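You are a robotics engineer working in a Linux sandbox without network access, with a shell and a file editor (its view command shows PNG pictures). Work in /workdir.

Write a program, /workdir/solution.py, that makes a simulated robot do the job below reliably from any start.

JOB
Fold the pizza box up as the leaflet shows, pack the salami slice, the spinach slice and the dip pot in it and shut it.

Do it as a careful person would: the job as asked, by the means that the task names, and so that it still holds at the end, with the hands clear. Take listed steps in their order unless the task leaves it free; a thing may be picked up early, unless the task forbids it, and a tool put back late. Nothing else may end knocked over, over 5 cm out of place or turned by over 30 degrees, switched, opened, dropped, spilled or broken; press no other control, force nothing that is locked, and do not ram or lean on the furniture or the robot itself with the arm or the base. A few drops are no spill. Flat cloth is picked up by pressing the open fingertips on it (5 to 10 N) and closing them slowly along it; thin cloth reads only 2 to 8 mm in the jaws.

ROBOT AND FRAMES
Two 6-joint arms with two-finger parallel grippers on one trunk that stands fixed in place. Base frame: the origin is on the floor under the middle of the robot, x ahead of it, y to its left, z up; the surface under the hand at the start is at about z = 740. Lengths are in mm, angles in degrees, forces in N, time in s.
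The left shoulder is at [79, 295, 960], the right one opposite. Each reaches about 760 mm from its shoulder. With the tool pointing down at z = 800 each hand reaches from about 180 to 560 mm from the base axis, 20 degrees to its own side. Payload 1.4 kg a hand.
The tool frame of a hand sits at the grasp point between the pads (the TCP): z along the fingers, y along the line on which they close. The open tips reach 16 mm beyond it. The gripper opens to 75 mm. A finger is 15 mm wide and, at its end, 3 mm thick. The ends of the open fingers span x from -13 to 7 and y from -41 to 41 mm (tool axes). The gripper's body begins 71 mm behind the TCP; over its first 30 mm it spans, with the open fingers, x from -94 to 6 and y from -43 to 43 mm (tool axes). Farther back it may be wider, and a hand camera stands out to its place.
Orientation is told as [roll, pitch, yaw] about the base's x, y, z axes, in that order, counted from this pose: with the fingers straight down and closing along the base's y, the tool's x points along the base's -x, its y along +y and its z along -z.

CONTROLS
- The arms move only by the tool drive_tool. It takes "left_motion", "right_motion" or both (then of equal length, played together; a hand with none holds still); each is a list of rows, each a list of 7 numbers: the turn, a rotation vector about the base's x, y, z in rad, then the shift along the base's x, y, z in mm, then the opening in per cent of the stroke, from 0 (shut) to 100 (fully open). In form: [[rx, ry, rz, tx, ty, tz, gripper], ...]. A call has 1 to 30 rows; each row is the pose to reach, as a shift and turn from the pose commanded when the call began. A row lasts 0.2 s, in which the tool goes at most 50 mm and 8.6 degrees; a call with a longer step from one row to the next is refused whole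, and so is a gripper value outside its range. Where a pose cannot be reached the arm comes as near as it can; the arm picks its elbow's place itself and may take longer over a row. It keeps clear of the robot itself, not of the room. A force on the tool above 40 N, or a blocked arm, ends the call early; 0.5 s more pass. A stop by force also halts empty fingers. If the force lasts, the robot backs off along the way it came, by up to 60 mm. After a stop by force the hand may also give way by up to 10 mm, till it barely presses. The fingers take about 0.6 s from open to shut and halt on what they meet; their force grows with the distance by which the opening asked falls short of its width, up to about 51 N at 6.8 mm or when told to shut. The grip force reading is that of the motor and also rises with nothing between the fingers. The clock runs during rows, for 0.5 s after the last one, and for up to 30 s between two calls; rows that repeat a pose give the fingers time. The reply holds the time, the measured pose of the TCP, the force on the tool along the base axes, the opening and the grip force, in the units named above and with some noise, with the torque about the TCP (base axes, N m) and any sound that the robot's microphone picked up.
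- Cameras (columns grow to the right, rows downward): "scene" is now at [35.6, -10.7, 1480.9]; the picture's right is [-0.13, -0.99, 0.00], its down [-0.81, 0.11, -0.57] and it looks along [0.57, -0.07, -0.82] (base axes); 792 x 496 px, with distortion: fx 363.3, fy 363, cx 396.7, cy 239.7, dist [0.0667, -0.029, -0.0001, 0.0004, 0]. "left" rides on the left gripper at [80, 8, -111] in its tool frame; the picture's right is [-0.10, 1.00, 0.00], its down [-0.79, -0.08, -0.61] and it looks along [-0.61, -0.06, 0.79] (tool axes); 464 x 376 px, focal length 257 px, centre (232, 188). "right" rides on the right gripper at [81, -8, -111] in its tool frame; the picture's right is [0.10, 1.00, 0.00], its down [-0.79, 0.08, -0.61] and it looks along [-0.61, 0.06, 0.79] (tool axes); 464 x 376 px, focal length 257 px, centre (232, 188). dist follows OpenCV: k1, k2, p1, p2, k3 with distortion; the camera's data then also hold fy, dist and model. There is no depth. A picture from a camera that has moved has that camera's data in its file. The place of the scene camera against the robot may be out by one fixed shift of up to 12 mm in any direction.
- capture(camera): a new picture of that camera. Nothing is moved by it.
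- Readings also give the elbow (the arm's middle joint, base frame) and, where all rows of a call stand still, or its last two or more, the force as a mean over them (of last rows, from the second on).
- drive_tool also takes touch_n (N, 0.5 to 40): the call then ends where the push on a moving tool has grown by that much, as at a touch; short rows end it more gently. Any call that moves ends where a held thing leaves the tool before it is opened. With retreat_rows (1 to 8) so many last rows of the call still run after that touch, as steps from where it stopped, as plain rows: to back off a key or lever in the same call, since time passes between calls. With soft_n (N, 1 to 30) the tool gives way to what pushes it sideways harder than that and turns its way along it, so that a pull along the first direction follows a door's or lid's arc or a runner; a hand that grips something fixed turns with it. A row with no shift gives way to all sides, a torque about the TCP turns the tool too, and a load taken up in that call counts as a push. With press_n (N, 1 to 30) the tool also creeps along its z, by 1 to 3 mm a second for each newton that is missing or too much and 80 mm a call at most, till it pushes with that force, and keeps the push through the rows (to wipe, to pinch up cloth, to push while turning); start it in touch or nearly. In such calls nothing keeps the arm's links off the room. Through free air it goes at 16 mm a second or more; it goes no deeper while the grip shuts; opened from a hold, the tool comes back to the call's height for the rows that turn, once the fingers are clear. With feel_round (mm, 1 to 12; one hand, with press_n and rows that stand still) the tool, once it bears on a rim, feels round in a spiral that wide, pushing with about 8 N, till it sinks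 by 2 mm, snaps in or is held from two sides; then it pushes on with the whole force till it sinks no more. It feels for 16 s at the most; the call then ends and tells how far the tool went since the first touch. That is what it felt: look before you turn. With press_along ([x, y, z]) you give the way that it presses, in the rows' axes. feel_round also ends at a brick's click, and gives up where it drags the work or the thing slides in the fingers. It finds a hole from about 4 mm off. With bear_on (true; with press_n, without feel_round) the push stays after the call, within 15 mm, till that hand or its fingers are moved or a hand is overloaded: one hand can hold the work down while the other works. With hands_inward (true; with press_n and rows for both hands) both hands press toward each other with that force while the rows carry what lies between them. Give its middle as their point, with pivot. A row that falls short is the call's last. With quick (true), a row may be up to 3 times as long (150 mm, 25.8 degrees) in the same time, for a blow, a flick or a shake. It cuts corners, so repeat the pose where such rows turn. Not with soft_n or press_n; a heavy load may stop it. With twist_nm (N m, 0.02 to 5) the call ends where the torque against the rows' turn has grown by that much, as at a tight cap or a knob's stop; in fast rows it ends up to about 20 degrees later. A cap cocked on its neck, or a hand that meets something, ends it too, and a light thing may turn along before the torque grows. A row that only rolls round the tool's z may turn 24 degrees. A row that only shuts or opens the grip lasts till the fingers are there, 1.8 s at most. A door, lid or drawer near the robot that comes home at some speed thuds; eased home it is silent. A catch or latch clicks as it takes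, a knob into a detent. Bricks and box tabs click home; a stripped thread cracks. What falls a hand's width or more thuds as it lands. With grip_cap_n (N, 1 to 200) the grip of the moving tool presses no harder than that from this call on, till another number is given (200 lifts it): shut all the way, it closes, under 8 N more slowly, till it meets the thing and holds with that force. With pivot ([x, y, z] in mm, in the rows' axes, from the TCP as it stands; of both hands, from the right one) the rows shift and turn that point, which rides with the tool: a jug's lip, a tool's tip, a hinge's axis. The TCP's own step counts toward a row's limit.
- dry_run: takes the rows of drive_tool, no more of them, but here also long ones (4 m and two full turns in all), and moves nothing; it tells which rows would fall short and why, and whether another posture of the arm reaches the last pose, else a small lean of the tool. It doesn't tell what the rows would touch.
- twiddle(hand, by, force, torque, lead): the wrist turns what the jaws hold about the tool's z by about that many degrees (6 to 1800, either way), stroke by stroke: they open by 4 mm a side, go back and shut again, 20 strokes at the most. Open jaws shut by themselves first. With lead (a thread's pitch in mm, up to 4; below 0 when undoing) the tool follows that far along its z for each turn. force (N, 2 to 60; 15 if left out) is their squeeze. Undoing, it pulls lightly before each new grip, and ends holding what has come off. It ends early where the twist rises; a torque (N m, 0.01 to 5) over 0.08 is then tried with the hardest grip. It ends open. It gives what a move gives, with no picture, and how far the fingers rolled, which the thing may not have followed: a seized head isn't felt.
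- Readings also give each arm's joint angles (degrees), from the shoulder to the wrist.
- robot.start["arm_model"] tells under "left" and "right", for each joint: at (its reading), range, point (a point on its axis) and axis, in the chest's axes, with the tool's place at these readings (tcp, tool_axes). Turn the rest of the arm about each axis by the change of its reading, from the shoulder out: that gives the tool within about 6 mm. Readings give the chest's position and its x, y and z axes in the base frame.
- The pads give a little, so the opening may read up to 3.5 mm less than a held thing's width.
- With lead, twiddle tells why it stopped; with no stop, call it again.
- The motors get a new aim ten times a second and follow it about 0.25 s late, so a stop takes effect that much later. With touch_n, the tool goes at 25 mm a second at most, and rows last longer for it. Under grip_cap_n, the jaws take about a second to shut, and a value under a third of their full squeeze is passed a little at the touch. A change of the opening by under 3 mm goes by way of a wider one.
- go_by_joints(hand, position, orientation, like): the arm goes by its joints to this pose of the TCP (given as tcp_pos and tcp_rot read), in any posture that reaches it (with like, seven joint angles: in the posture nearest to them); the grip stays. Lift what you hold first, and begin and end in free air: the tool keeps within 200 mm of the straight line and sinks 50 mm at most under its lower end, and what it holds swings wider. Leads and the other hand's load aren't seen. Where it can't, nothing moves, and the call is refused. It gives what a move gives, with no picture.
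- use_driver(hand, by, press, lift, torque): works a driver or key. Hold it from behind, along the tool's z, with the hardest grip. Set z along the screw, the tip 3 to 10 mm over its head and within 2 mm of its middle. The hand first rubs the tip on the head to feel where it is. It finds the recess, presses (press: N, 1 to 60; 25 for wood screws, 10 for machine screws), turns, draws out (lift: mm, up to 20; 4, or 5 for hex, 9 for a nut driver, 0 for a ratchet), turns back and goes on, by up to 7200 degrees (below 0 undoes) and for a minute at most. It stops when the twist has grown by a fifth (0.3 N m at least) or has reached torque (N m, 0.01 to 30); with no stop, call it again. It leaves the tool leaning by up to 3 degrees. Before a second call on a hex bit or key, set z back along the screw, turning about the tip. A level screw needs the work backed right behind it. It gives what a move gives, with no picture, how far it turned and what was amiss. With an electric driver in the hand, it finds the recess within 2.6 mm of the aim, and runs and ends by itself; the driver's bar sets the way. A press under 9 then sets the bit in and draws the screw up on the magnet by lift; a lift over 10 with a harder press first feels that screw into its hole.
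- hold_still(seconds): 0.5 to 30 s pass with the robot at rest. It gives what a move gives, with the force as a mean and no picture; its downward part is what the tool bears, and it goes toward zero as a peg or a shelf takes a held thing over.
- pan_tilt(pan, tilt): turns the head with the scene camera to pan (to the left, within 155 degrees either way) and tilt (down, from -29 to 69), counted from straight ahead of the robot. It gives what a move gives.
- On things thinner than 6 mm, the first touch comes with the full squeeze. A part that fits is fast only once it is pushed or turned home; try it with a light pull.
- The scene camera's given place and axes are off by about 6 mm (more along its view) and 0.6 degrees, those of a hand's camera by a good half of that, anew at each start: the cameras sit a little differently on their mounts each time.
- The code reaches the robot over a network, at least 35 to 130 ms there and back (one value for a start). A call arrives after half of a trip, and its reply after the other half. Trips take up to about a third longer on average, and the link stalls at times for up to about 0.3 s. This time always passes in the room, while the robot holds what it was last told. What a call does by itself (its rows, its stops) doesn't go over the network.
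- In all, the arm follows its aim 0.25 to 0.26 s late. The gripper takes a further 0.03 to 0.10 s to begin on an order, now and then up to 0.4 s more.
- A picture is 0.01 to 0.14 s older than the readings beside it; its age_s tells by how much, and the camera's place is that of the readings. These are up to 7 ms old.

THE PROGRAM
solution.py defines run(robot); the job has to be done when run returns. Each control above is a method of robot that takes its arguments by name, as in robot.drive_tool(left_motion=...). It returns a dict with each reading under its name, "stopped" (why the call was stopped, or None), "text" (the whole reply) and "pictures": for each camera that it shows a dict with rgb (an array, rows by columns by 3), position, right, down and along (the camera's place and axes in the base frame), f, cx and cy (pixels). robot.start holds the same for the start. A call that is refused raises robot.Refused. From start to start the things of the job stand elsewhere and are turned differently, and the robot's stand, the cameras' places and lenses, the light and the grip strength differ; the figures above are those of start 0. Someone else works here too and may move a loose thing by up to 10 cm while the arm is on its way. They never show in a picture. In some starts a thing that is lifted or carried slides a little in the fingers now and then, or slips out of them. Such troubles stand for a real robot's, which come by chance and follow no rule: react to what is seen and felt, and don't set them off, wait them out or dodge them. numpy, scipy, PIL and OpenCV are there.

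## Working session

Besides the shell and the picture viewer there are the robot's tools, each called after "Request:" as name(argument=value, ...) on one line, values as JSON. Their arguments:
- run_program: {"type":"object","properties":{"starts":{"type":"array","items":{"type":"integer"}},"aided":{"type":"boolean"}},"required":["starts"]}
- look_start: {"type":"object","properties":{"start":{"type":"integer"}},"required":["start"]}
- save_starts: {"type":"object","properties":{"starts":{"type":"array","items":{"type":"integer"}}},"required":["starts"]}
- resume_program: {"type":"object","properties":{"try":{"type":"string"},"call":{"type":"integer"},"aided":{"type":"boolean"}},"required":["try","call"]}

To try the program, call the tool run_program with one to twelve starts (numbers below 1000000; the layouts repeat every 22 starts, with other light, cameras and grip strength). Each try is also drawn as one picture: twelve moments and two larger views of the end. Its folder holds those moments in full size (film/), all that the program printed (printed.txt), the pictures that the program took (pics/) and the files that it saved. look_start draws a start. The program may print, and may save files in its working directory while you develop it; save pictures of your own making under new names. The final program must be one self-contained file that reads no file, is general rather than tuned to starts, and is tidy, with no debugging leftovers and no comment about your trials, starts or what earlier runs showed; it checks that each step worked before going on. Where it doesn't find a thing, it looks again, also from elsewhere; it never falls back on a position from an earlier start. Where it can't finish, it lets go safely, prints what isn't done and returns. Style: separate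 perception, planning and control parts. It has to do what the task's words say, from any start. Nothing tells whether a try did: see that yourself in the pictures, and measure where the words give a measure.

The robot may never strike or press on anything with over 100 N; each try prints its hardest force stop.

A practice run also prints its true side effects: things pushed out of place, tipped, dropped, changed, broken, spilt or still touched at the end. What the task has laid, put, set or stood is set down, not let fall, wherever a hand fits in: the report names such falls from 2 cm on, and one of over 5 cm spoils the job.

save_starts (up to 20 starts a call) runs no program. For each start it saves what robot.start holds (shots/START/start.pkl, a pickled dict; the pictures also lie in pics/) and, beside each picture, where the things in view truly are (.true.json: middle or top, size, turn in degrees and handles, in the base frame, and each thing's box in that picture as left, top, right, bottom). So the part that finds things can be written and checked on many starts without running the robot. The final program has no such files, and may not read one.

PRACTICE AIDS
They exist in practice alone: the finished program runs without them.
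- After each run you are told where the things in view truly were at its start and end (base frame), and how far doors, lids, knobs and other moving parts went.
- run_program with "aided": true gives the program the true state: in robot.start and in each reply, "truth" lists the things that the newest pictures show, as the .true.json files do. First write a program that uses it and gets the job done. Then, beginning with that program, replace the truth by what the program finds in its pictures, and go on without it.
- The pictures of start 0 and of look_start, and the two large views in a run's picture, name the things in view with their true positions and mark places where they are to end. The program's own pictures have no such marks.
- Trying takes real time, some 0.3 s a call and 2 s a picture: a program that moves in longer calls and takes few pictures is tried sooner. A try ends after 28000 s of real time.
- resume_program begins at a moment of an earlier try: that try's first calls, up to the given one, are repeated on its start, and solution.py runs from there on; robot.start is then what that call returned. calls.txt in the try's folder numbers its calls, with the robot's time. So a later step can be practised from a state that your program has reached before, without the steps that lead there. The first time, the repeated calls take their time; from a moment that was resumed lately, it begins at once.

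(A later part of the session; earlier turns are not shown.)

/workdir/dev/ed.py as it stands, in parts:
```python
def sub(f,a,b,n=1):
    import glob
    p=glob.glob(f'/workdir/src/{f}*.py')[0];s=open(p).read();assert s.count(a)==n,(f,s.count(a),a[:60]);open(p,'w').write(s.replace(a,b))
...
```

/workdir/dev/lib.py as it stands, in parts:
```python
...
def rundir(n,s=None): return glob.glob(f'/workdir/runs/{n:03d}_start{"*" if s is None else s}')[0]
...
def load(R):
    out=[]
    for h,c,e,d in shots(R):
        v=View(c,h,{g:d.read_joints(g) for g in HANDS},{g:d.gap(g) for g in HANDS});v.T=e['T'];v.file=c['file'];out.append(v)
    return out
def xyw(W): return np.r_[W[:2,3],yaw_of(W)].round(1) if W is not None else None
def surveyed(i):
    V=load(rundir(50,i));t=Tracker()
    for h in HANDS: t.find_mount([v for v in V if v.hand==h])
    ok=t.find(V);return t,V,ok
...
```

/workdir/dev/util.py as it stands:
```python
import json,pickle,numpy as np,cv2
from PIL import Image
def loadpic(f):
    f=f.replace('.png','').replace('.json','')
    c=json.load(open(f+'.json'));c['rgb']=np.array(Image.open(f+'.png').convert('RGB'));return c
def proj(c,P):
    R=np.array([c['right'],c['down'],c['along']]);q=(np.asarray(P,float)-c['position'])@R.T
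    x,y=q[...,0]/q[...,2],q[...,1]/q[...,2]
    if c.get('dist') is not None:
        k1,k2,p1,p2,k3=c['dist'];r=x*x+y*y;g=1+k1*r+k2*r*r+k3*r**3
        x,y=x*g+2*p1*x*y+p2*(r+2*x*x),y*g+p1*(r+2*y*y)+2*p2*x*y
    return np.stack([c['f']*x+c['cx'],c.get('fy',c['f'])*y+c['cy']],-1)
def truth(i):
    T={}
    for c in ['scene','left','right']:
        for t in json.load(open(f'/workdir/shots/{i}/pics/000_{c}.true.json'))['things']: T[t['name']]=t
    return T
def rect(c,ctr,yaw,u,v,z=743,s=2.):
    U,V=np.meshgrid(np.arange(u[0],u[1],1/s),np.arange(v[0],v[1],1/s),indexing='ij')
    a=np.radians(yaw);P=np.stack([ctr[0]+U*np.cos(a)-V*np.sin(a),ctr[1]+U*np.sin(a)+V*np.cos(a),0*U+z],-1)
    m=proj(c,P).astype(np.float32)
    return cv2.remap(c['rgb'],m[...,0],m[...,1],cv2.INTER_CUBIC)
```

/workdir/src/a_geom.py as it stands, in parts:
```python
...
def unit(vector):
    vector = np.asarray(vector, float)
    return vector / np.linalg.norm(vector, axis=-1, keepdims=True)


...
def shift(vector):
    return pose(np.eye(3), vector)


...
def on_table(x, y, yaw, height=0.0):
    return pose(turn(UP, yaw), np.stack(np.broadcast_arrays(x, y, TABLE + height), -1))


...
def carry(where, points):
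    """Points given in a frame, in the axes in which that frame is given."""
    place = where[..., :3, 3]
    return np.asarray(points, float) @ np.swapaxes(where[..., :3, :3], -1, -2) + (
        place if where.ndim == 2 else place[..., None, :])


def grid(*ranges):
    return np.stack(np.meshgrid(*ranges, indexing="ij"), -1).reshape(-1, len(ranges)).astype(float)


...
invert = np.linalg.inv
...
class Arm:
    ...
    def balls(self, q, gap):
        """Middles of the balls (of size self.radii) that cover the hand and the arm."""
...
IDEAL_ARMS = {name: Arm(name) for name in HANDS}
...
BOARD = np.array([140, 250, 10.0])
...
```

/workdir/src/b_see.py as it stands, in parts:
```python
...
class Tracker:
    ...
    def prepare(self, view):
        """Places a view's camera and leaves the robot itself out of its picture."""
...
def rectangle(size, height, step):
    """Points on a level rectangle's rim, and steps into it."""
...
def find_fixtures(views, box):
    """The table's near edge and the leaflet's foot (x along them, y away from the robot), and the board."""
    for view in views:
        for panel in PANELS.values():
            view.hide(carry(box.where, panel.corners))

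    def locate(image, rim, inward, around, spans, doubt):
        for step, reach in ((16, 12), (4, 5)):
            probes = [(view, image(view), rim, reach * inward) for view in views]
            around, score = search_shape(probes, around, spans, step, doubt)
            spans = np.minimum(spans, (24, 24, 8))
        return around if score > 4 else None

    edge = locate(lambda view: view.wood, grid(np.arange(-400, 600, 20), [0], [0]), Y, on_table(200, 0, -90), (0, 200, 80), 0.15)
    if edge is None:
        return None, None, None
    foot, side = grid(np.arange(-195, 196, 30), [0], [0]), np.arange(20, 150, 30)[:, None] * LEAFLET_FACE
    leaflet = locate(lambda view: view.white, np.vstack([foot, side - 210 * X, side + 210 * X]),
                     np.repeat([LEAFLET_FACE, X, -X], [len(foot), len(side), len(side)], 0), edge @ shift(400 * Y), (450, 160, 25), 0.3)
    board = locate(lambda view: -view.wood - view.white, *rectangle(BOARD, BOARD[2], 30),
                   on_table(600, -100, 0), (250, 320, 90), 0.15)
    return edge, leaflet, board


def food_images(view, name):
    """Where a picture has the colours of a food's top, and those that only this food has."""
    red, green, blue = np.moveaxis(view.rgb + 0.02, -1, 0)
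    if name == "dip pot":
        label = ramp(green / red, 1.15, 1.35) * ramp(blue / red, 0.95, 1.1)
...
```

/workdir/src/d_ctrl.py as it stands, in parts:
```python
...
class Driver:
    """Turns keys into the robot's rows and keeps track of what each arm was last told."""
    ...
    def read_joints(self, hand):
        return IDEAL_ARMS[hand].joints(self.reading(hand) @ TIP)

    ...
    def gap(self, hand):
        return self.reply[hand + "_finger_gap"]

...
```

```bash
cd /workdir; cat src/d_ctrl.py
```

```text
# =====================================================================================
# Control
# =====================================================================================

FULL_GRIP = 200


class Trouble(Exception):
    """A move or a step did not go as planned."""


class Driver:
    """Turns keys into the robot's rows and keeps track of what each arm was last told."""

    DOWNWARD = np.diag([-1.0, 1, -1])

    def __init__(self, robot):
        self.robot, self.reply, self.heard = robot, robot.start, ""
        self.told = {hand: self.reading(hand) for hand in HANDS}
        self.opening = {hand: min(self.gap(hand), STROKE) for hand in HANDS}
        self.trim = {hand: np.zeros(6) for hand in HANDS}

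    def reading(self, hand):
        axes = Rotation.from_euler("xyz", self.reply[hand + "_tcp_rot"], degrees=True).as_matrix()
        return pose(axes @ self.DOWNWARD, self.reply[hand + "_tcp_pos"])

    def read_joints(self, hand):
        return IDEAL_ARMS[hand].joints(self.reading(hand) @ TIP)

    def aim(self, hand):
        return IDEAL_ARMS[hand].joints(self.told[hand] @ TIP)

    def joints(self, hand):
        return ARMS[hand].from_motors(self.read_joints(hand))

    def tip(self, hand):
        return ARMS[hand].forward(self.joints(hand))

    def gap(self, hand):
        return self.reply[hand + "_finger_gap"]

    def play(self, ways, where, speed=30.0, **options):
        """Moves hands through their keys, given in the frame `where`, by at most `speed` mm a row."""
        aims = {}
        for hand, keys in ways.items():
            arm, keys = ARMS[hand], [key.placed(where) for key in keys]
            aims[hand] = [(arm.aim(arm.joints(key.tip()), key.force, key.point), key.gap - key.squeeze)
                          for key in keys]
        self.follow(aims, speed, **options)

    def settle(self, hand, key, where, within=1.0):
        """In free air, trims the aims until the hand, which friction holds back, stands at the key."""
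        arm, goal = ARMS[hand], where @ key.tip()
        for _ in range(4):
            if max(apart(self.tip(hand), goal) / [within, 0.5 * within]) < 1:
                break
            self.trim[hand] = np.clip(self.trim[hand] + arm.joints(goal) - self.joints(hand), -1.5, 1.5)
            self.play({hand: [key]}, where)

    def follow(self, aims, speed=45.0, **options):
        """Moves hands together through their pairs of joint aims and openings."""
        moments = [{hand: (IDEAL_ARMS[hand].forward(q + self.trim[hand]) @ invert(TIP), max(opening, 0))
                    for hand, (q, opening) in zip(aims, moment)} for moment in zip(*aims.values())]
        while moments:
            rows = self.rows(moments, speed)
            moments = rows[self.send(rows[:30], options):]

    def rows(self, moments, speed):
        rows, before = [], {hand: (self.told[hand], self.opening[hand]) for hand in HANDS}
        for after in moments:
            count = 1 + max(int(max(apart(before[hand][0], after[hand][0]) / [speed, 8])) for hand in after)
            for t in np.arange(1, count + 1) / count:
                rows.append({hand: (between(before[hand][0], after[hand][0], t),
                                    (1 - t) * before[hand][1] + t * after[hand][1]) for hand in after})
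            before = after
        return rows

    def send(self, rows, options):
        """Gives the number of rows done. Card that gives way in the jaws ends a call early, which is no harm."""
        motions = {}
        for hand in rows[0]:
            start = self.told[hand]
            motions[hand + "_motion"] = [
                [*np.radians(to_vector(goal[:3, :3] @ start[:3, :3].T)).tolist(), *(goal - start)[:3, 3].tolist(),
                 float(np.clip(100 * opening / STROKE, 0, 100))] for goal, opening in (row[hand] for row in rows)]
        try:
            self.hear(self.robot.drive_tool(**motions, **options))
        except self.robot.Refused as refusal:
            raise Trouble(f"a move was refused: {refusal}")
        row = re.search(r"row (\d+)", self.reply["stopped"] or "")
        done = min(max(int(row[1]), 1), len(rows)) if row else len(rows)
        for hand, (goal, opening) in rows[done - 1].items():
            self.told[hand], self.opening[hand] = goal, opening
        self.check(rows[0])
        return done

    def hear(self, reply):
        self.reply = reply
        self.heard += reply["text"]

    def check(self, moved=()):
        """After a stop, or a row that fell short, the robot counts from where its hands really are."""
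        stopped, short = self.reply["stopped"] or "", "out of reach" in self.reply["text"]
        for hand in HANDS:
            if stopped or short and hand in moved:
                self.told[hand] = self.reading(hand)
        if short or stopped and "left the tool" not in stopped:
            raise Trouble(f"a move ended early: {stopped or 'out of reach'}")

    def grip(self, hand, opening, **options):
        self.send([{hand: (self.told[hand], opening)}], options)

    def wait(self, seconds):
        self.hear(self.robot.hold_still(seconds=seconds))
        self.check()

    def snap(self, hand):
        picture = self.robot.capture(camera=hand)["pictures"][hand]
        return View(picture, hand, {each: self.read_joints(each) for each in HANDS}, {each: self.gap(each) for each in HANDS})


class Hands(Driver):
    """Moves about the box: free travel, holding it with one hand while the other works, and looking at it."""

    def __init__(self, robot, tracker, room):
        super().__init__(robot)
        self.tracker, self.room, self.holding = tracker, room, {}
        self.doubted = self.confirmed = False

    def obstacles(self, hand):
        other, box = other_hand(hand), self.tracker.box
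        arm = bulk(ARMS[other], self.joints(other), self.aim(other), self.gap(other))
        return np.vstack([obstacles_of(arm, ARMS[other].radii), obstacles_of(carry(box.where, standing(box)), 4)])

    def travel(self, hand, goal, gap):
        arm, self.trim[hand] = ARMS[hand], np.zeros(6)
        way = self.room.route(arm, self.joints(hand), np.asarray(goal, float), gap, self.obstacles(hand))
        self.follow({hand: [(arm.aim(q), gap) for q in [*way, way[-1], way[-1]]]}, grip_cap_n=FULL_GRIP)

    def park(self, *hands):
        for hand in hands:
            if np.abs(self.joints(hand) - PARKED).max() > 8:
                self.travel(hand, PARKED, self.opening[hand])

    def go(self, hand, key):
        self.travel(hand, ARMS[hand].joints(self.tracker.box.where @ key.tip()), key.gap)

    def do(self, hand, keys, speed=30.0, **options):
        """Plays keys given in the box frame, while a holding hand takes up their sideways push."""
        keys = [key.placed(self.tracker.box.where) for key in keys]
        ways = {other: [hold.but(force=hold.force - 0.8 * key.force * [1, 1, 0]) for key in keys]
                for other, hold in self.holding.items()}
        self.play({**ways, hand: keys}, np.eye(4), speed, **options)

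    def approach(self, hand, hover, near=None, unsure=1.5):
        """Goes over the work, makes sure by a close look that the box is still there, and comes to rest near it."""
        self.go(hand, hover)
        if not self.tracker.refine(self.snap(hand), unsure) and not self.confirmed:
            self.doubted = True
            raise Trouble("the box is not where it was")
        if near:
            self.do(hand, [near], 20)
            self.settle(hand, near, self.tracker.box.where)

    def hold(self, hand, key):
        self.approach(hand, key.idle(70))
        self.do(hand, [key.idle(10), *key.touchdown()], 15)
        self.holding = {hand: key.placed(self.tracker.box.where)}

    def let_go(self):
        holding, self.holding = self.holding, {}
        for hand, key in holding.items():
            self.play({hand: [key.idle(), key.idle(8), key.idle(70)]}, np.eye(4), 20)

    def withdraw(self):
        """Frees the hands from whatever they were at: they ease off, open a little and back out along the fingers."""
        for hand in sorted(HANDS, key=lambda hand: hand in self.holding):
            tip, self.trim[hand] = self.tip(hand), np.zeros(6)
            gap = 0 if self.gap(hand) < 1 else min(self.gap(hand) + 30, STROKE)
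            keys = [Key(carry(tip, -back * UP), tip[:3, :3], gap) for back in (3, 6, 9, 12, 30, 50, 70, 90)]
            keys = list(itertools.takewhile(lambda key: self.room.margins(hand, [key], np.eye(4))[0] > -2, keys))
            if tip[2, 3] < TABLE + 100 and keys:
                with contextlib.suppress(Trouble):
                    self.play({hand: keys}, np.eye(4))
        self.holding = {}

    def looks(self, target, count):
        """Yields a growing list of views of a point, each from another side."""
        views = []
        for _ in range(count):
            hand, q = viewpoint(self.room, target, views, {each: self.joints(each) for each in HANDS},
                                {each: self.obstacles(each) for each in HANDS})
            self.park(other_hand(hand))
            self.travel(hand, q, STROKE)
            views.append(self.tracker.prepare(self.snap(hand)))
            yield views

    def measure(self, *creases):
        """Finds where the box now lies and how far these creases are folded."""
        box = self.tracker.box
        target = carry(box.where, box.cloud(creases or ["floor"]).mean(0) * [0.7, 0.8, 0.7])
        if not any(len(views) > 1 and self.tracker.follow(views[-3:], creases) for views in self.looks(target, 6)):
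            raise Trouble("the box cannot be made out")
        self.confirmed, self.doubted = self.doubted and max(apart(box.where, self.tracker.box.where)) < 5, False
```

```bash
cd /workdir; cat src/e_job.py
```

```text
# =====================================================================================
# The job
# =====================================================================================

@dataclass
class Step:
    """A step of the job: how it is planned and done, the rest angles that it should leave, and the least that will do."""
    title: str
    plan: object
    act: object
    leaves: dict
    least: float = 0.0
    attempts: int = 6


class Job:
    SURVEY = {"left": [(40, -5, 90, 83, 90, 0), (28, 14, 76, 82, 97, -90), (42, 14, 76, 82, 97, 85), (48, 28, 52, 80, 90, 0)],
              "right": [(55, 12, 75, 82, 90, 0), (48, 25, 48, 80, 90, 0), (42, 32, 53, 82, 85, -70), (20, 22, 64, 80, 90, 0)]}

    def __init__(self, robot):
        self.tracker, self.room = Tracker(), Room()
        self.hands = Hands(robot, self.tracker, self.room)
        self.packed = {}
        self.steps = [
            *(self.flap_step(f"{side} side", 152, 85, 79) for side in HANDS),
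            self.flap_step("inner wall", 0, 18, 13),
            *(self.ear_step(f"{side} front ear", 144, 78) for side in HANDS),
            Step("roll the front wall", roll_task, self.roll_front, {"front wall": 89, "wall top": 82, "inner wall": 97}, 80, 4),
            *(self.ear_step(f"{side} back ear", 148, 82) for side in HANDS),
            self.flap_step("lid flap", 108, 58, 48),
            *(self.flap_step(f"{side} lid wing", 160, 88, 83) for side in HANDS),
            Step("raise the lid", raise_task, self.raise_lid, {"back wall": 38, "lid": 34}, 27),
        ]

    @property
    def box(self):
        return self.tracker.box

    def flap_step(self, name, last, rest, least):
        return Step(f"fold the {name}", lambda box: flap_task(box, name),
                    lambda option: self.fold_flap(option, name, last), {name: rest}, least, 16)

    def ear_step(self, name, last, least):
        return Step(f"fold the {name}", lambda box: ear_task(box, name, last + 6 * (box.angles[name] > 70)),
                    self.fold_ear, {name: least + 5}, least)

    def run(self):
        unfinished = "find the things on the table"
        try:
            self.survey()
            while self.steps:
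                unfinished = self.steps[0].title
                self.fold(self.steps[0])
                self.steps.pop(0)
            while len(self.packed) < len(FOODS):
                name = min(set(FOODS) - set(self.packed), key=lambda name: self.room.things[name][0][0, 3])
                unfinished = f"pack the {name}"
                self.persist(6, lambda: self.pack(name))
            unfinished = "shut the lid"
            self.fold(Step(unfinished, shut_task, self.shut_lid, {"back wall": 87, "lid": 93}, 80, 5))
            print("The box is folded, packed and shut.")
        except Trouble as trouble:
            print(f"Not done: {unfinished}, and what comes after it ({trouble}).")
            self.hands.withdraw()
        with contextlib.suppress(Trouble):
            self.hands.park(*HANDS)

    def persist(self, attempts, attempt):
        """Repeats an attempt till it reports success, freeing the hands after each mishap."""
        reason = "it did not hold"
        for _ in range(attempts):
            try:
                if attempt():
                    return
            except Trouble as trouble:
                reason = trouble
                self.hands.withdraw()
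        raise Trouble(reason)

    # ----- looking round

    def survey(self):
        """Finds the box and what stands about it, and learns the errors of the arms from these views."""
        views = []
        for swing in (0, -14, 12):
            for hand in HANDS:
                self.hands.park(other_hand(hand))
                for q in self.SURVEY[hand]:
                    self.hands.travel(hand, np.add(q, [swing, 0, 0, 0, 0, 0]), STROKE)
                    views.append(self.hands.snap(hand))
                if hand not in self.tracker.mounts:
                    self.tracker.find_mount(views[-4:])
            if len(self.tracker.find(views[-8:])) >= 5:
                edge, leaflet, board = find_fixtures([self.tracker.prepare(view) for view in views], self.box)
                if leaflet is not None and board is not None:
                    break
        else:
            raise Trouble("the box, the leaflet or the board was not found")
        self.room.table_edge, self.room.things["board"] = edge, (board, BOARD)
        self.room.leaflet = self.tracker.leaflet = leaflet
        for name in FOODS:
            self.note_food(name, find_food(views, name, board, 200, self.support))
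        for name in FOODS:
            self.locate(name)

    def support(self, where):
        """How high above the table a thing lies at a place."""
        for frame_, size in ((self.box.where, np.array([183, 193, CARD])), self.room.things["board"]):
            if (np.abs((invert(frame_) @ where)[:2, 3]) < size[:2] / 2).all():
                return size[2]
        return 0.0

    def note_food(self, name, where):
        if where is not None:
            self.room.things.pop(name, None)
            self.packed.pop(name, None)
            inside = invert(self.box.where) @ where
            if np.abs(inside[:2, 3]).max() < 80:
                self.packed[name] = inside
            else:
                self.room.things[name] = (where, FOODS[name])
        return where is not None

    def locate(self, name):
        """Looks for a food where it was last seen, then about the box and the board."""
        board = self.room.things["board"]
        last = self.box.where @ self.packed[name] if name in self.packed else self.room.things.get(name, board)[0]
        for around in (last, self.box.where, board[0]):
            for views in self.hands.looks(around[:3, 3], 3):
                if self.note_food(name, find_food(views, name, around, 200, self.support)):
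                    return
        raise Trouble(f"the {name} was not found")

    # ----- bringing the box within reach

    def arrange(self, task, later=()):
        """The best option for a task, after sliding the box to a better place if need be."""
        for _ in range(4):
            option = choose(self.room, task, self.box.where)
            fits = self.room.space(task.cloud, task.needs, self.box.where) > 2
            if fits and option.margin >= GOOD:
                return option
            margin, goal = find_station(self.room, self.box, task, [plan() for plan in later])
            if fits and option.margin > max(ENOUGH, margin - 2):
                return option
            if margin < ENOUGH:
                break
            self.slide_box(goal)
        raise Trouble("the work cannot be reached")

    def slide_box(self, goal):
        hands, start = self.hands, self.box.where
        hand, key, path = plan_slide(self.room, self.box, goal)
        if len(path) < 2:
            raise Trouble("the box cannot be moved")
        hands.park(other_hand(hand))
        loose = key.but(squeeze=0)
        hands.approach(hand, loose.idle(70), loose.idle(0 if key.squeeze else 8))
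        hands.do(hand, [key.but(gap=12, squeeze=0), key, key, key] if key.squeeze else key.touchdown())
        keys = [key.placed(invert(start) @ place) for place in path]
        drag = -0.5 * key.force[2] * unit(keys[-1].point - key.point + 1e-6 * X)
        end = keys[-1].but(squeeze=0)
        hands.do(hand, [*(each.but(force=each.force + drag) for each in keys + keys[-1:] * 3), end, end.idle(), end.idle(4), end.idle(70)], 15)
        self.tracker.expect(replace(self.box, where=path[-1]))
        hands.measure()

    # ----- folding

    def fold(self, step):
        """Does a step, and does it again till its creases are seen to rest where they should."""
        def later_task(count):
            box = self.box
            for each in self.steps[:count]:
                box = box.folded(each.leaves)
            return lambda: self.steps[count].plan(box)

        def attempt():
            try:
                option = self.arrange(step.plan(self.box), [later_task(count) for count in range(1, min(3, len(self.steps)))])
                self.hands.park(option.hand if option.holds else other_hand(option.hand))
                step.act(option)
                self.tracker.expect(self.box.folded(step.leaves))
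            except Trouble as trouble:
                print(f"Trying to {step.title}: {trouble}.")
                self.hands.withdraw()
            self.hands.measure(*step.leaves)
            return all(self.box.angles[name] >= step.least for name in list(step.leaves)[:1])

        self.persist(step.attempts, attempt)

    def fold_flap(self, option, name, last):
        """Crimps a panel that lies low; strokes one that stands high enough over, as it springs back by a good third."""
        hands, hand, flap, rest = self.hands, option.hand, option.move, self.box.angles[name]
        low = rest < 27
        hands.approach(hand, flap.hover(), (flap.straddle() if low else flap.reach(rest)).idle(8))
        for keys, grip in flap.crimp() if low else flap.stroke(rest, last + 7 * (rest > 72)):
            hands.do(hand, keys, grip_cap_n=grip)
        if keys[-1].gap < 30:
            hands.wait(2 + 6 * (rest > 72))
        hands.do(hand, flap.release(keys))

    def fold_ear(self, option):
        hands, hand, ear = self.hands, option.hand, option.move
        hands.hold(other_hand(hand), option.holds[0])
        hands.approach(hand, ear.hover(), ear.reach()[0].idle(26))
        hands.do(hand, ear.reach(), 15)
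        hands.grip(hand, 0)
        if hands.gap(hand) < 1:
            raise Trouble("the ear is not in the jaws")
        hands.do(hand, ear.fold(ear.first, ear.last))
        hands.wait(8)
        hands.do(hand, ear.leave(), 15)
        hands.park(hand)
        hands.let_go()

    def roll_front(self, option):
        """Rolls the double wall; the other hand first holds the box, then presses the tabs into their slots."""
        hands, hand, roll = self.hands, option.hand, option.move
        helper, (hold, press) = other_hand(hand), option.holds
        hands.hold(helper, hold)
        hands.approach(hand, *roll.come)
        hands.heard = ""
        hands.do(hand, roll.up, 12)
        hands.do(hand, roll.over, 12)
        for _ in range(4):
            hands.do(hand, roll.seat(hands.gap(hand)), 12)
            if hands.gap(hand) < 13 and hands.tip(hand)[2, 3] < TABLE + 22:
                break
        before = hands.tip(hand)[:3, 3]
        hands.let_go()
        shifted = shift((hands.tip(hand)[:3, 3] - before) * [1, 1, 0]) @ self.box.where
        self.tracker.expect(Box(shifted, self.box.angles).folded(Roll.PINCHED))
        hands.approach(helper, press.idle(50), press.idle(8), unsure=4)
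        for force in (0, 4, 8, 14, 18, 22, 25, 28):
            if hands.heard.count("click") < 2:
                hands.do(helper, [press.but(force=-force * UP)], 8)
                hands.wait(0.5 + force / 10)
        hands.do(helper, [press.idle(), press.idle(40)], 15)
        hands.park(helper)
        hands.do(hand, roll.leave, 12)

    def raise_lid(self, option):
        hands, hand, move = self.hands, option.hand, option.move
        hands.hold(other_hand(hand), option.holds[0])
        hands.approach(hand, *move.come)
        for keys in (move.lift, move.push, move.leave):
            hands.do(hand, keys, 15)
        hands.let_go()

    def shut_lid(self, option):
        hands, hand, move = self.hands, option.hand, option.move
        helper, stop = other_hand(hand), option.holds[0]
        tuck, follow, back_off = move.tuck(stop)
        hands.approach(helper, stop.moved([0, -20, 60]), stop.moved(-12 * Y))
        hands.do(helper, [stop], 10)
        hands.holding = {helper: stop.placed(self.box.where)}
        hands.go(hand, move.come[0])
        hands.do(hand, move.come, 15)
        hands.settle(hand, move.come[1], self.box.where)
        hands.do(hand, move.lower, 15)
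        hands.holding = {}
        hands.do(helper, tuck, 10)
        hands.play({hand: move.enter, helper: follow}, self.box.where)
        hands.do(helper, back_off, 10)
        hands.do(hand, move.home, 15)
        hands.wait(20)
        hands.do(hand, move.leave, 15)
        self.tracker.expect(self.box.folded({"lid flap": 88}))

    # ----- packing

    def pack(self, name):
        """Puts a food into the box; true once it is seen to lie there."""
        hands, everywhere = self.hands, np.eye(4)
        hands.measure()
        self.locate(name)
        if name in self.packed:
            return True
        task = pack_task(self.room, self.box, name, self.packed)
        if not task.options:
            raise Trouble(f"the {name} cannot be reached")
        option = self.arrange(task, [lambda: shut_task(self.box)])
        hand, move, where = option.hand, option.move, self.room.things[name][0]
        wide = move.grasp.but(gap=STROKE, squeeze=0)
        hands.park(other_hand(hand))
        hands.travel(hand, ARMS[hand].joints(where @ wide.idle(60).tip()), STROKE)
        seen = find_food([self.tracker.prepare(hands.snap(hand))], name, where, 16, self.support)
        if seen is None or max(apart(seen, where)) > 14:
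            raise Trouble(f"the {name} is not where it was")
        hands.play({hand: [wide.idle(30)]}, seen)
        hands.settle(hand, wide.idle(30), seen)
        hands.play({hand: [wide, wide]}, seen, 8)
        hands.grip(hand, 0, grip_cap_n=14)
        if abs(hands.gap(hand) - move.grasp.gap) > 12:
            raise Trouble(f"the {name} is not in the jaws")
        hands.play({hand: move.way(hand, seen, self.box.where)}, everywhere, 15)
        hands.settle(hand, move.down.idle(Carry.HEIGHT - move.down.point[2]), self.box.where)
        hands.do(hand, [move.down.idle(8), move.down.idle(2), move.down.idle(-1)], 10)
        hands.do(hand, [*[move.open] * 4, move.open.idle(Carry.HEIGHT)], 12)
        self.note_food(name, self.box.where @ move.slot)
        hands.measure()
        self.locate(name)
        return name in self.packed


def run(robot):
    Job(robot).run()
```

```bash
cd /workdir/dev; cat mk; echo ------; cat tap.py; echo ------; cat job.py; echo -----; cat lq; echo -----; cat lg; echo ----; cat ed.py; echo ----; cat pm.py; echo ----; cat lib.py
```

```text
#!/usr/bin/env python3
"""mk [stop=TEXT] [from=RUN_START/N] [max=N] [x=devfile]"""
import sys,glob,base64,zlib
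a=dict(x.split('=') for x in sys.argv[1:]);W='/workdir/'
s=''.join(open(f).read() for f in sorted(glob.glob(W+'src/*.py'))+[W+'dev/tap.py',W+'dev/job.py']+([W+'dev/'+a['x']+'.py'] if 'x' in a else []))
st=None
if 'from' in a:
    r,n=a['from'].split('/');r,i=r.split('_');st=base64.b64encode(zlib.compress(open(f'{W}runs/{int(r):03d}_start{i}/state_{n}.pkl','rb').read())).decode()
open(W+'solution.py','w').write(s+f"\nSTATE={st!r}\nSTOP={a.get('stop')!r}\nMAXN={a.get('max',9999)}\n")
compile(s,'s','exec')
------


# ---------------- dev only ----------------
import pickle
class Tap:
    def __init__(s,r):
        s.r=r;s.start=r.start;s.Refused=r.Refused;s.n=0;s.T={};s.log=[];s.f=open('log.txt','w');s.prev={};s.o={};s.aided='truth' in r.start;s.note(r.start,'start',{})
        global TAP;TAP=s
    def say(s,*a): s.f.write(' '.join(map(str,a))+'\n');s.f.flush()
    def box(s):
        t=s.T['pizza box'];return on_table(*t['centre'][:2],t['yaw'])
    def angle(s,n): return s.T.get(n,{'now':15})['now']
    def note(s,o,name,k):
        for t in o.get('truth') or []: s.T[t['name'].replace('pizza box ','')]=t
        if 'left_tcp_pos' in o: s.o=o
        s.log.append(dict(n=s.n,o={k:v for k,v in s.o.items() if k not in('pictures','truth')},T=dict(s.T)))
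        out=[s.n]
        for h in HANDS:
            if h+'_motion' in k:
                out+=[h[0],'g%.0f/%.0f'%(o[h+'_finger_gap'],o[h+'_gripper_force'])]
                if 'pizza box' in s.T:
                    B=invert(s.box());d=Driver.__new__(Driver);d.reply=o
                    out+=['F%d,%d,%d'%tuple((B[:3,:3]@o[h+'_wrist_force']).round()),'@%d,%d,%d'%tuple((B@d.tip(h))[:3,3].round())]
        for n,t in s.T.items():
            v='%.0f'%t['now'] if 'now' in t else '%d,%d,%d'%(*t['centre'][:2],t['yaw'])+('/%d'%t['tilt'] if t.get('tilt') else '') if n=='pizza box' else None
            if v in('-0','1','-1'): v='0'
            if v and s.prev.get(n,'0')!=v: out.append(''.join(w[0] for w in n.split())+'='+v)
            s.prev[n]=v
        ex=[l for l in o.get('text','').split('\n') if l and not l.startswith(('left_','right_','clock','chest','head','left joints','right joints','stops so far'))]
        if name in('drive_tool','hold_still'): out+=ex
        if len(out)>1: s.say(*out)
    def __getattr__(s,name):
        def call(**k):
            o=getattr(s.r,name)(**k);s.n+=1;s.note(o,name,k);return o
        return call
def run(robot):
    t=Tap(robot)
    try: main(t)
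    except Trouble as e: t.say('TROUBLE',e)
    finally: pickle.dump(t.log,open('log.pkl','wb'))
------
import base64,zlib,time,traceback,builtins
def xyw(W): return '%.0f,%.0f,%.1f'%(*W[:2,3],yaw_of(W)) if W is not None else None
def short(n): return ''.join(w[0] for w in n.split())
def hook(owner,name,after=None,before=None):
    f=owner[name] if isinstance(owner,dict) else getattr(owner,name)
    def g(*a,**k):
        t0=time.process_time()
        if before: before(*a)
        r=f(*a,**k)
        if after: after(r,time.process_time()-t0,*a)
        return r
    owner.__setitem__(name,g) if isinstance(owner,dict) else setattr(owner,name,g)
class Halt(Exception): pass
def main(t):
    G=globals();G['print']=lambda *a:(t.say('PRINT',*a),builtins.print(*a) if not str(a[0]).startswith('Trying') else 0)
    job=Job(t);h=job.hands;G['JOB']=job
    if STATE:
        S=pickle.loads(zlib.decompress(base64.b64decode(STATE)));t.n=S['n'];t.T={**S['T'],**t.T}
        job.tracker.__dict__.update(S['tracker']);job.tracker.calibrate_arms();job.room.__dict__.update(S['room']);job.packed=S['packed']
        job.steps=job.steps[len(job.steps)-S['left']:];h.told,h.opening,h.trim=S['drv'];h.reply=t.o=S['o'];job.survey=lambda:0
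    def save():
        pickle.dump(dict(n=t.n,T=t.T,tracker=job.tracker.__dict__,room=job.room.__dict__,packed=job.packed,left=len(job.steps),drv=(h.told,h.opening,h.trim),
                         o={k:v for k,v in h.reply.items() if k not in('pictures','truth')}),open('state_%d.pkl'%t.n,'wb'))
    persist=job.persist
    def per(n,attempt):
        def att():
            save();title=job.steps[0].title if job.steps else 'pack%d'%len(job.packed);t.say('==',t.n,title,'clock %.0f'%h.reply['clock'])
            if STOP and STOP in title or t.n>MAXN: raise Halt()
            try: return attempt()
            except Trouble as e: t.say('TROUBLE',e);raise
        return persist(n,att)
    job.persist=per
    Q=[]
    def state(tag,names=()):
        o=[tag,t.n,*Q];Q.clear();b=job.box
        if t.aided and 'pizza box' in t.T: o+=['err',xyw(invert(t.box())@b.where)]+['%s %.0f(%.0f)'%(short(n),b.angles[n],t.T[n]['now']) for n in PANELS if n in t.T and (n in names or abs(b.angles[n]-t.T[n]['now'])>6)]
        else: o+=[xyw(b.where)]+['%s %.0f'%(short(n),b.angles[n]) for n in names]
        t.say(*o)
    hook(G,'fit_outline',lambda r,dt,v,*a:Q.append('%s%d/%d~%d'%(v.hand[0],r[3],r[2],r[0]@r[0])))
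    hook(h,'measure',lambda r,dt,*a:state('M',a));hook(Tracker,'refine',lambda r,dt,*a:state('R'))
    def fix(r,dt,*a):
        state('S');T=t.T;o=['FIX',*map(xyw,r)]
        if 'leaflet' in T and r[1] is not None: o+=['err',xyw(invert(on_table(*T['leaflet']['centre'][:2],T['leaflet']['yaw'])@shift([0,-96,0]))@r[1])]
        b=T.get('dark wooden board')
        if b and r[2] is not None: o+=[xyw(invert(on_table(*b['centre'][:2],b['yaw']))@r[2])]
        t.say(*o)
    hook(G,'find_fixtures',fix)
    def food(r,dt,V,n,*a):
        T=t.T.get(n);t.say('F',t.n,n[:3],len(V),xyw(r),*(['err',xyw(invert(on_table(*T['centre'][:2],T['yaw']-90))@r)] if T and r is not None else []))
    hook(G,'find_food',food)
    hook(job,'arrange',lambda r,dt,*a:t.say('A',r.hand,'%.1f'%r.margin,'cost %.1f'%r.cost,'%.0fs'%dt))
    hook(G,'find_station',lambda r,dt,*a:t.say('ST %.1f'%r[0],xyw(r[1])))
    hook(G,'plan_slide',lambda r,dt,*a:t.say('SL',r[0],r[1].point,len(r[2]),xyw(r[2][-1]) if len(r[2]) else ''))
    REC=dict(views=[],calls=[])
    def newview(r,dt,v,p,hand,m,g): v.index=len(REC['views']);REC['views'].append(({k:x for k,x in p.items() if k!='rgb'},hand,m,g,dict(t.T)))
    hook(View,'__init__',newview)
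    def rec(kind): return lambda tr,V,a:REC['calls'].append((kind,t.n,copy.deepcopy(tr.__dict__),[v.index for v in (V if kind=='follow' else [V])],a))
    hook(Tracker,'follow',before=rec('follow'));hook(Tracker,'refine',before=rec('refine'))
    hook(G,'find_food',before=lambda V,n,around,span,*a:REC['calls'].append(('food',t.n,copy.deepcopy(job.tracker.__dict__),[v.index for v in V],(n,around,span))))
    if 'extra' in G: extra(t,job)
    try: job.run()
    except Halt: pass
    except Exception: t.say(traceback.format_exc())
    save()
    pickle.dump(REC,open('rec.pkl','wb'))
-----
#!/bin/bash
/workdir/dev/lg "$@" | grep -E "=|^[a-zA-Z/ ]|heard|reach|stop" | cut -c1-170
-----
#!/usr/bin/env python3
import sys,glob
a=sys.argv[1:]
R=sorted(glob.glob('/workdir/runs/*'))[-1] if not a else glob.glob(f'/workdir/runs/{int(a[0]):03d}_start{a[1] if a[1:] else "*"}')[0]
print(R);print(open(R+'/log.txt').read())
----
def sub(f,a,b,n=1):
    import glob
    p=glob.glob(f'/workdir/src/{f}*.py')[0];s=open(p).read();assert s.count(a)==n,(f,s.count(a),a[:60]);open(p,'w').write(s.replace(a,b))
def span(f,a,z,b):
    """replace from a up to (not including) z"""
    import glob
    p=glob.glob(f'/workdir/src/{f}*.py')[0];s=open(p).read();assert s.count(a)==1,(f,s.count(a),a[:60]);i=s.index(a);j=s.index(z,i+1) if z else len(s);open(p,'w').write(s[:i]+b+s[j:])
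----
"""planner mock with oracle perception: python3 pm.py START..."""
from lib import *
import traceback,lib
from k0 import Rt,rpy,Ro,margin as kmargin
class Mock:
    class Refused(Exception): pass
    def __init__(s,st): s.start=dict(st);s.o=dict(st);s.n=0;s.rows=0;s.notes=[]
    def out(s,text=''): s.n+=1;s.o=dict(s.o,text=text,stopped=None);return s.o
    def drive_tool(s,**k):
        for h in HANDS:
            if h+'_motion' in k:
                p,R=np.array(s.o[h+'_tcp_pos']),Rt(s.o[h+'_tcp_rot']);s.o=dict(s.o);rows=np.array(k[h+'_motion']);s.rows+=len(rows)
                P=pose(Ro.from_rotvec(rows[:,:3]).as_matrix()@R,p+rows[:,3:6])@TIP;m=IDEAL_ARMS[h].slack(IDEAL_ARMS[h].joints(P)).min();r=rows[-1]
                if m<0: say('UNREACH',h,round(m,1),[f.name for f in traceback.extract_stack()[-8:-3]])
                s.o[h+'_tcp_pos']=list(p+r[3:6]);s.o[h+'_tcp_rot']=list(rpy(Ro.from_rotvec(r[:3]).as_matrix()@R));s.o[h+'_finger_gap']=r[6]*.75
                if len(rows)==1 and r[6]==0: s.o[h+'_finger_gap']=50 if k.get('grip_cap_n') else 3
        return s.out()
    def hold_still(s,**k): return s.out('click click')
def say(*a): print(*a,flush=True)
def oracle(i):
    T={**FIX[i]['T'],**truth(i)};st=pickle.load(open(f'/workdir/shots/{i}/start.pkl','rb'));m=Mock(st);job=Job(m);W=lambda t,h=0,dy=0:on_table(*t['centre'][:2],t['yaw']+dy,h)
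    def survey():
        job.tracker.expect(Box(W(T['pizza box'])));L=[t for n,t in T.items() if 'leaflet' in n][0]
        job.room.leaflet=W(L)@shift([0,-96,0]);b=[t for n,t in T.items() if 'board' in n][0]
        job.room.things['board']=(W(b,0,0 if b['size'][0]<b['size'][1] else 90),BOARD)
        job.room.table_edge=FIX[i]['edge']
        for n in FOODS: job.room.things[n]=(W(T[n],10,-90),FOODS[n])
        job.hands.park(*HANDS)
    job.survey=survey;job.locate=lambda n:None;job.hands.measure=lambda *a:job.hands.park(*HANDS);job.hands.snap=lambda h:None;job.tracker.refine=lambda *v:True;job.tracker.prepare=lambda v:v
    return job,m
FIX=pickle.load(open('/workdir/dev/fix.pkl','rb'))
lib.find_food=lambda v,n,around,*a:around
def watch(name,show):
    f=globals()[name]
    def g(*a,**k):
        t0=time.time();r=f(*a,**k);LINE.append(show(r,a)+'(%.0fs)'%(time.time()-t0));return r
    setattr(lib,name,g)
LINE=[]
watch('choose',lambda r,a:'%s%.1f'%(r.hand[0],r.margin))
watch('find_station',lambda r,a:'ST%.1f%s'%(r[0],None if r[1] is None else xyw(r[1]).round().astype(int)))
watch('plan_slide',lambda r,a:'SL%s%d%s'%(r[0][0],len(r[2]),'p' if r[1].squeeze else ''))
if __name__=='__main__':
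  for i in map(int,sys.argv[1:]):
    job,m=oracle(i);f=job.fold;p=job.pack;t0=time.time()
    def fold(step): LINE.append('|'+''.join(w[0] for w in step.title.split()[2:])+':');f(step)
    def pack(n): LINE.append('|'+n[:3]+':');return p(n)
    job.fold,job.pack=fold,pack
    try: job.run()
    except Exception: traceback.print_exc()
    say(i,' '.join(LINE).replace('(0s)','').replace('(1s)',''),'calls',m.n,'rows',m.rows,'t',round(time.time()-t0));LINE.clear()
----
import sys,glob,pickle,time;sys.path.insert(0,'/workdir/dev')
from util import loadpic,truth,Image
for f in sorted(glob.glob('/workdir/src/*.py')): exec(compile(open(f).read(),f,'exec'))
np.set_printoptions(suppress=True,linewidth=200,precision=2)
def campose(c): return pose(np.array([c['right'],c['down'],c['along']]).T,c['position'])
def rundir(n,s=None): return glob.glob(f'/workdir/runs/{n:03d}_start{"*" if s is None else s}')[0]
def shots(R,off=0):
    """(hand, picture, log entry, driver) for each hand picture of a run"""
    L=pickle.load(open(R+'/log.pkl','rb'));out=[];k=0
    for f in sorted(glob.glob(R+'/pics/*_left.png')+glob.glob(R+'/pics/*_right.png')):
        h=f[:-4].split('_')[-1];c=loadpic(f);c['file']=f
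        for j in range(k,len(L)):
            d=Driver.__new__(Driver);d.reply=L[j]['o']
            if np.linalg.norm(carry(invert(d.reading(h)),c['position'])-[80.5,8*ARMS[h].side,-111])<1.5: out.append((h,c,L[min(j+1,len(L)-1)],d));k=j;break
    return out
def overlay(view,box,span=3,zoom=1):
    im=np.clip(view.rgb*185*(.55+.45*view.free[...,None]),0,255).astype(np.uint8);im=cv2.resize(im,None,fx=zoom,fy=zoom,interpolation=cv2.INTER_CUBIC)
    o=Outline(view,box,1.6);s,f,e,n=o.match(view,box,span);p=view.project(o.points(box),box.where);good=f&(abs(((p-e)*n).sum(1))<1.6)
    for q,g in zip(p[s],good[s]): cv2.circle(im,tuple(((q+.5)*zoom*4-2).astype(int).tolist()),4,(0,200,0) if g else (255,0,0),-1,shift=2)
    return im
def sheet(ims,cols,scale=1):
    ims=[cv2.resize(i,None,fx=scale,fy=scale,interpolation=cv2.INTER_AREA) for i in ims];ims+=[ims[0]*0]*(-len(ims)%cols)
    Image.fromarray(np.vstack([np.hstack(ims[k:k+cols]) for k in range(0,len(ims),cols)])).save('/tmp/a.png')
def truebox(T):
    b=T['pizza box'];return Box(on_table(*b['centre'][:2],b['yaw'])).folded({n:T[n]['now'] for n in PANELS if n in T})
def load(R):
    out=[]
    for h,c,e,d in shots(R):
        v=View(c,h,{g:d.read_joints(g) for g in HANDS},{g:d.gap(g) for g in HANDS});v.T=e['T'];v.file=c['file'];out.append(v)
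    return out
def xyw(W): return np.r_[W[:2,3],yaw_of(W)].round(1) if W is not None else None
def surveyed(i):
    V=load(rundir(50,i));t=Tracker()
    for h in HANDS: t.find_mount([v for v in V if v.hand==h])
    ok=t.find(V);return t,V,ok
def restore(R,n):
    S=pickle.load(open(f'{R}/state_{n}.pkl','rb'));t=Tracker();t.__dict__.update(S['tracker']);t.calibrate_arms();room=Room();room.__dict__.update(S['room']);return t,room,S
def records(R,kind):
    C=pickle.load(open(R+'/rec.pkl','rb'));F=sorted(glob.glob(R+'/pics/*_left.png')+glob.glob(R+'/pics/*_right.png'),key=lambda f:int(f.split('/')[-1].split('_')[0]));F=F[len(F)-len(C['views']):]
    for k,n,d,idx,a in C['calls']:
        if k==kind:
            t=Tracker();t.__dict__.update(d);t.calibrate_arms()
            def views(idx=idx):
                V=[]
                for i in idx:
                    p,h,m,g,T=C['views'][i];v=View(dict(p,rgb=np.array(Image.open(F[i]).convert('RGB'))),h,m,g);v.T=T;V.append(t.prepare(v))
                return V
            yield n,t,views,a
```

```bash
cd /workdir; ls runs | tail -8; ls runs/074_start2 | head -40; ls dev; ls runs/074_start2/film
```

```text
067_start2
068_start2
069_start2
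070_start2
071_start2
072_start2
073_start2
074_start2
calls.txt
film
film.png
log.pkl
log.txt
pics
printed.txt
rec.pkl
solution.py
state_496.pkl
state_530.pkl
state_548.pkl
state_566.pkl
state_580.pkl
state_598.pkl
state_616.pkl
state_634.pkl
state_652.pkl
state_682.pkl
state_712.pkl
state_730.pkl
state_747.pkl
state_760.pkl
state_775.pkl
state_809.pkl
state_829.pkl
state_838.pkl
state_847.pkl
state_876.pkl
state_886.pkl
state_916.pkl
state_924.pkl
state_957.pkl
D50.pkl
D51.pkl
J.pkl
c_plan_old.txt
cal0.py
col0.py
e1.py
e2.py
e3.py
e4.py
e5.py
e6.py
e7.py
e8.py
ed.py
f1.py
fit0.py
fix.pkl
job.py
k0.py
k1.py
k2.py
lg
lib.py
lq
mk
mock.py
mont.py
old
pm.py
q.py
s1.py
s2.py
s3.py
s4.py
s5.py
s6.py
s7.py
tap.py
util.py
x0.py
x1.py
x2.py
x3.py
x4.py
x5.py
x6.py
00_890s.png
01_998s.png
02_1051s.png
03_1176s.png
04_1241s.png
05_1379s.png
06_1459s.png
07_1619s.png
08_1705s.png
09_1892s.png
10_1992s.png
11_2186s.png
```

View /workdir/start0/pics/000_scene.png

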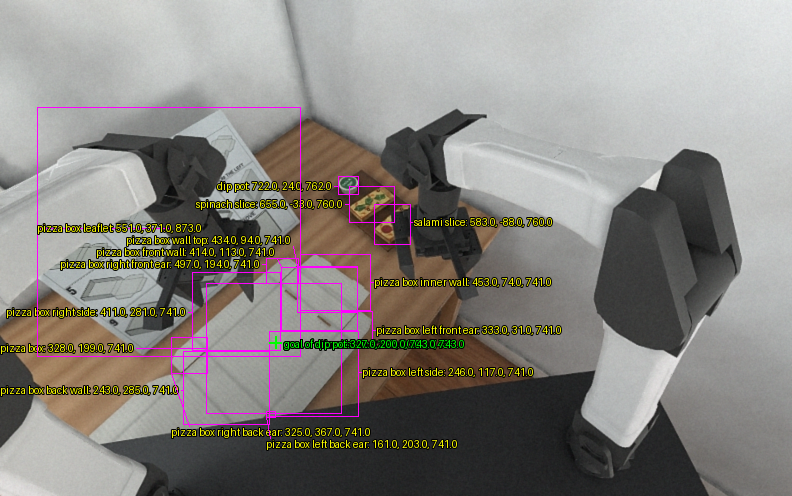

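```bash
cd /workdir/dev; export OMP_NUM_THREADS=1 OPENBLAS_NUM_THREADS=1; cat > /tmp/e.py <<'E'
from ed import *
sub('b','''    """The table's near edge and the leaflet's foot (x along them, y away from the robot), and the board."""''',
'''    """The table's near right corner and the leaflet's foot (x along them, y away from the robot), and the board."""''')
sub('b','''                   on_table(600, -100, 0), (250, 320, 90), 0.15)
    return edge, leaflet, board
''','''                   on_table(600, -100, 0), (250, 320, 90), 0.15)
    if board is None:
        return None, None, None
    beside_board = edge @ shift(carry(invert(edge) @ board, rectangle(BOARD, 0, 5)[0])[:, 0].max() * X)
    corner = locate(lambda view: view.wood - view.grey, grid([0], np.arange(10, 500, 15), [0]), -X,
                    beside_board @ shift(200 * X), (192, 0, 0), 0.3)
    return beside_board if corner is None else corner, leaflet, board
''')
E
PYTHONPATH=. python3 /tmp/e.py
cat > /tmp/t.py <<'E'
from lib import *
for i in range(11):
    t,V,ok=surveyed(i)
    c,l,b=find_fixtures([t.prepare(v) for v in V],t.box)
    ext=carry(invert(c)@b,rectangle(BOARD,0,5)[0])
    print(i,xyw(c),'u',(c[:3,3]@c[:3,0]).round(),'board x max',ext[:,0].max().round(),'y',ext[:,1].max().round(),'leaf',xyw(invert(c)@l))
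E
PYTHONPATH=. python3 /tmp/t.py
```

```text
Traceback (most recent call last):
  File "/tmp/t.py", line 1, in <module>
    from lib import *
  File "/workdir/dev/lib.py", line 2, in <module>
    from util import loadpic,truth,Image
  File "/workdir/dev/util.py", line 1, in <module>
    import json,pickle,numpy as np,cv2
ModuleNotFoundError: No module named 'cv2'
```

```bash
cd /workdir/dev; cat > py <<'E'
#!/bin/bash
export OMP_NUM_THREADS=1 OPENBLAS_NUM_THREADS=1 PYTHONPATH=$PYTHONPATH:/workdir/dev
exec python3 "$@"
E
chmod +x py; ./py /tmp/t.py
```

```text
0 [ 560.8 -357.7  -45.2] u 649.0 board x max -84.0 y 424.0 leaf [-520.1  412.    -0. ]
1 [ 604.1 -386.1  -43.6] u 704.0 board x max -48.0 y 364.0 leaf [-575.6  484.    -1.6]
2 [ 628.1 -425.4  -45.2] u 744.0 board x max -48.0 y 310.0 leaf [-551.1  428.5    4.8]
3 [ 590.7 -318.6  -45.2] u 642.0 board x max -104.0 y 426.0 leaf [-589.9  424.     9.6]
4 [ 556.5 -359.   -45.2] u 647.0 board x max -40.0 y 302.0 leaf [-586.   380.     3.2]
5 [ 640.  -287.4  -43.6] u 662.0 board x max -56.0 y 226.0 leaf [-652.2  412.    11.2]
6 [ 625.7 -353.8  -45.2] u 692.0 board x max -100.0 y 335.0 leaf [-653.7  408.     4.8]
7 [ 561.8 -364.3  -45.2] u 654.0 board x max -52.0 y 304.0 leaf [-586.4  471.2   -3.2]
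8 [ 559.8 -356.6  -45.2] u 647.0 board x max -96.0 y 374.0 leaf [-622.6  452.     1.6]
9 [ 629.9 -362.8  -45.2] u 701.0 board x max -28.0 y 227.0 leaf [-555.2  415.1    4.8]
10 [ 594.  -391.1  -45.2] u 696.0 board x max -148.0 y 328.0 leaf [-651.2  432.    -9.6]
```

```bash
cd /workdir/dev; cat > /tmp/t.py <<'E'
from lib import *
for r in range(66,75):
    R=rundir(r)
    try: L=pickle.load(open(R+'/log.pkl','rb'))
    except Exception: continue
    best=[]
    for e in L:
        o=e['o']
        if 'right_tcp_pos' not in o: continue
        d=Driver.__new__(Driver);d.reply=o;a=IDEAL_ARMS['right'];B=a.balls(d.read_joints('right'),d.gap('right'))
        u=(B@unit([1,-1,0])+a.radii)
        if u.max()>730: best.append((e['n'],round(u.max()),u.argmax(),bool(o.get('stopped'))))
    print(r,best[:8])
E
./py /tmp/t.py
```

```text
66 []
67 []
68 []
69 []
70 []
71 []
72 []
73 []
74 [(838, 760, np.int64(12), True), (847, 761, np.int64(12), True)]
```

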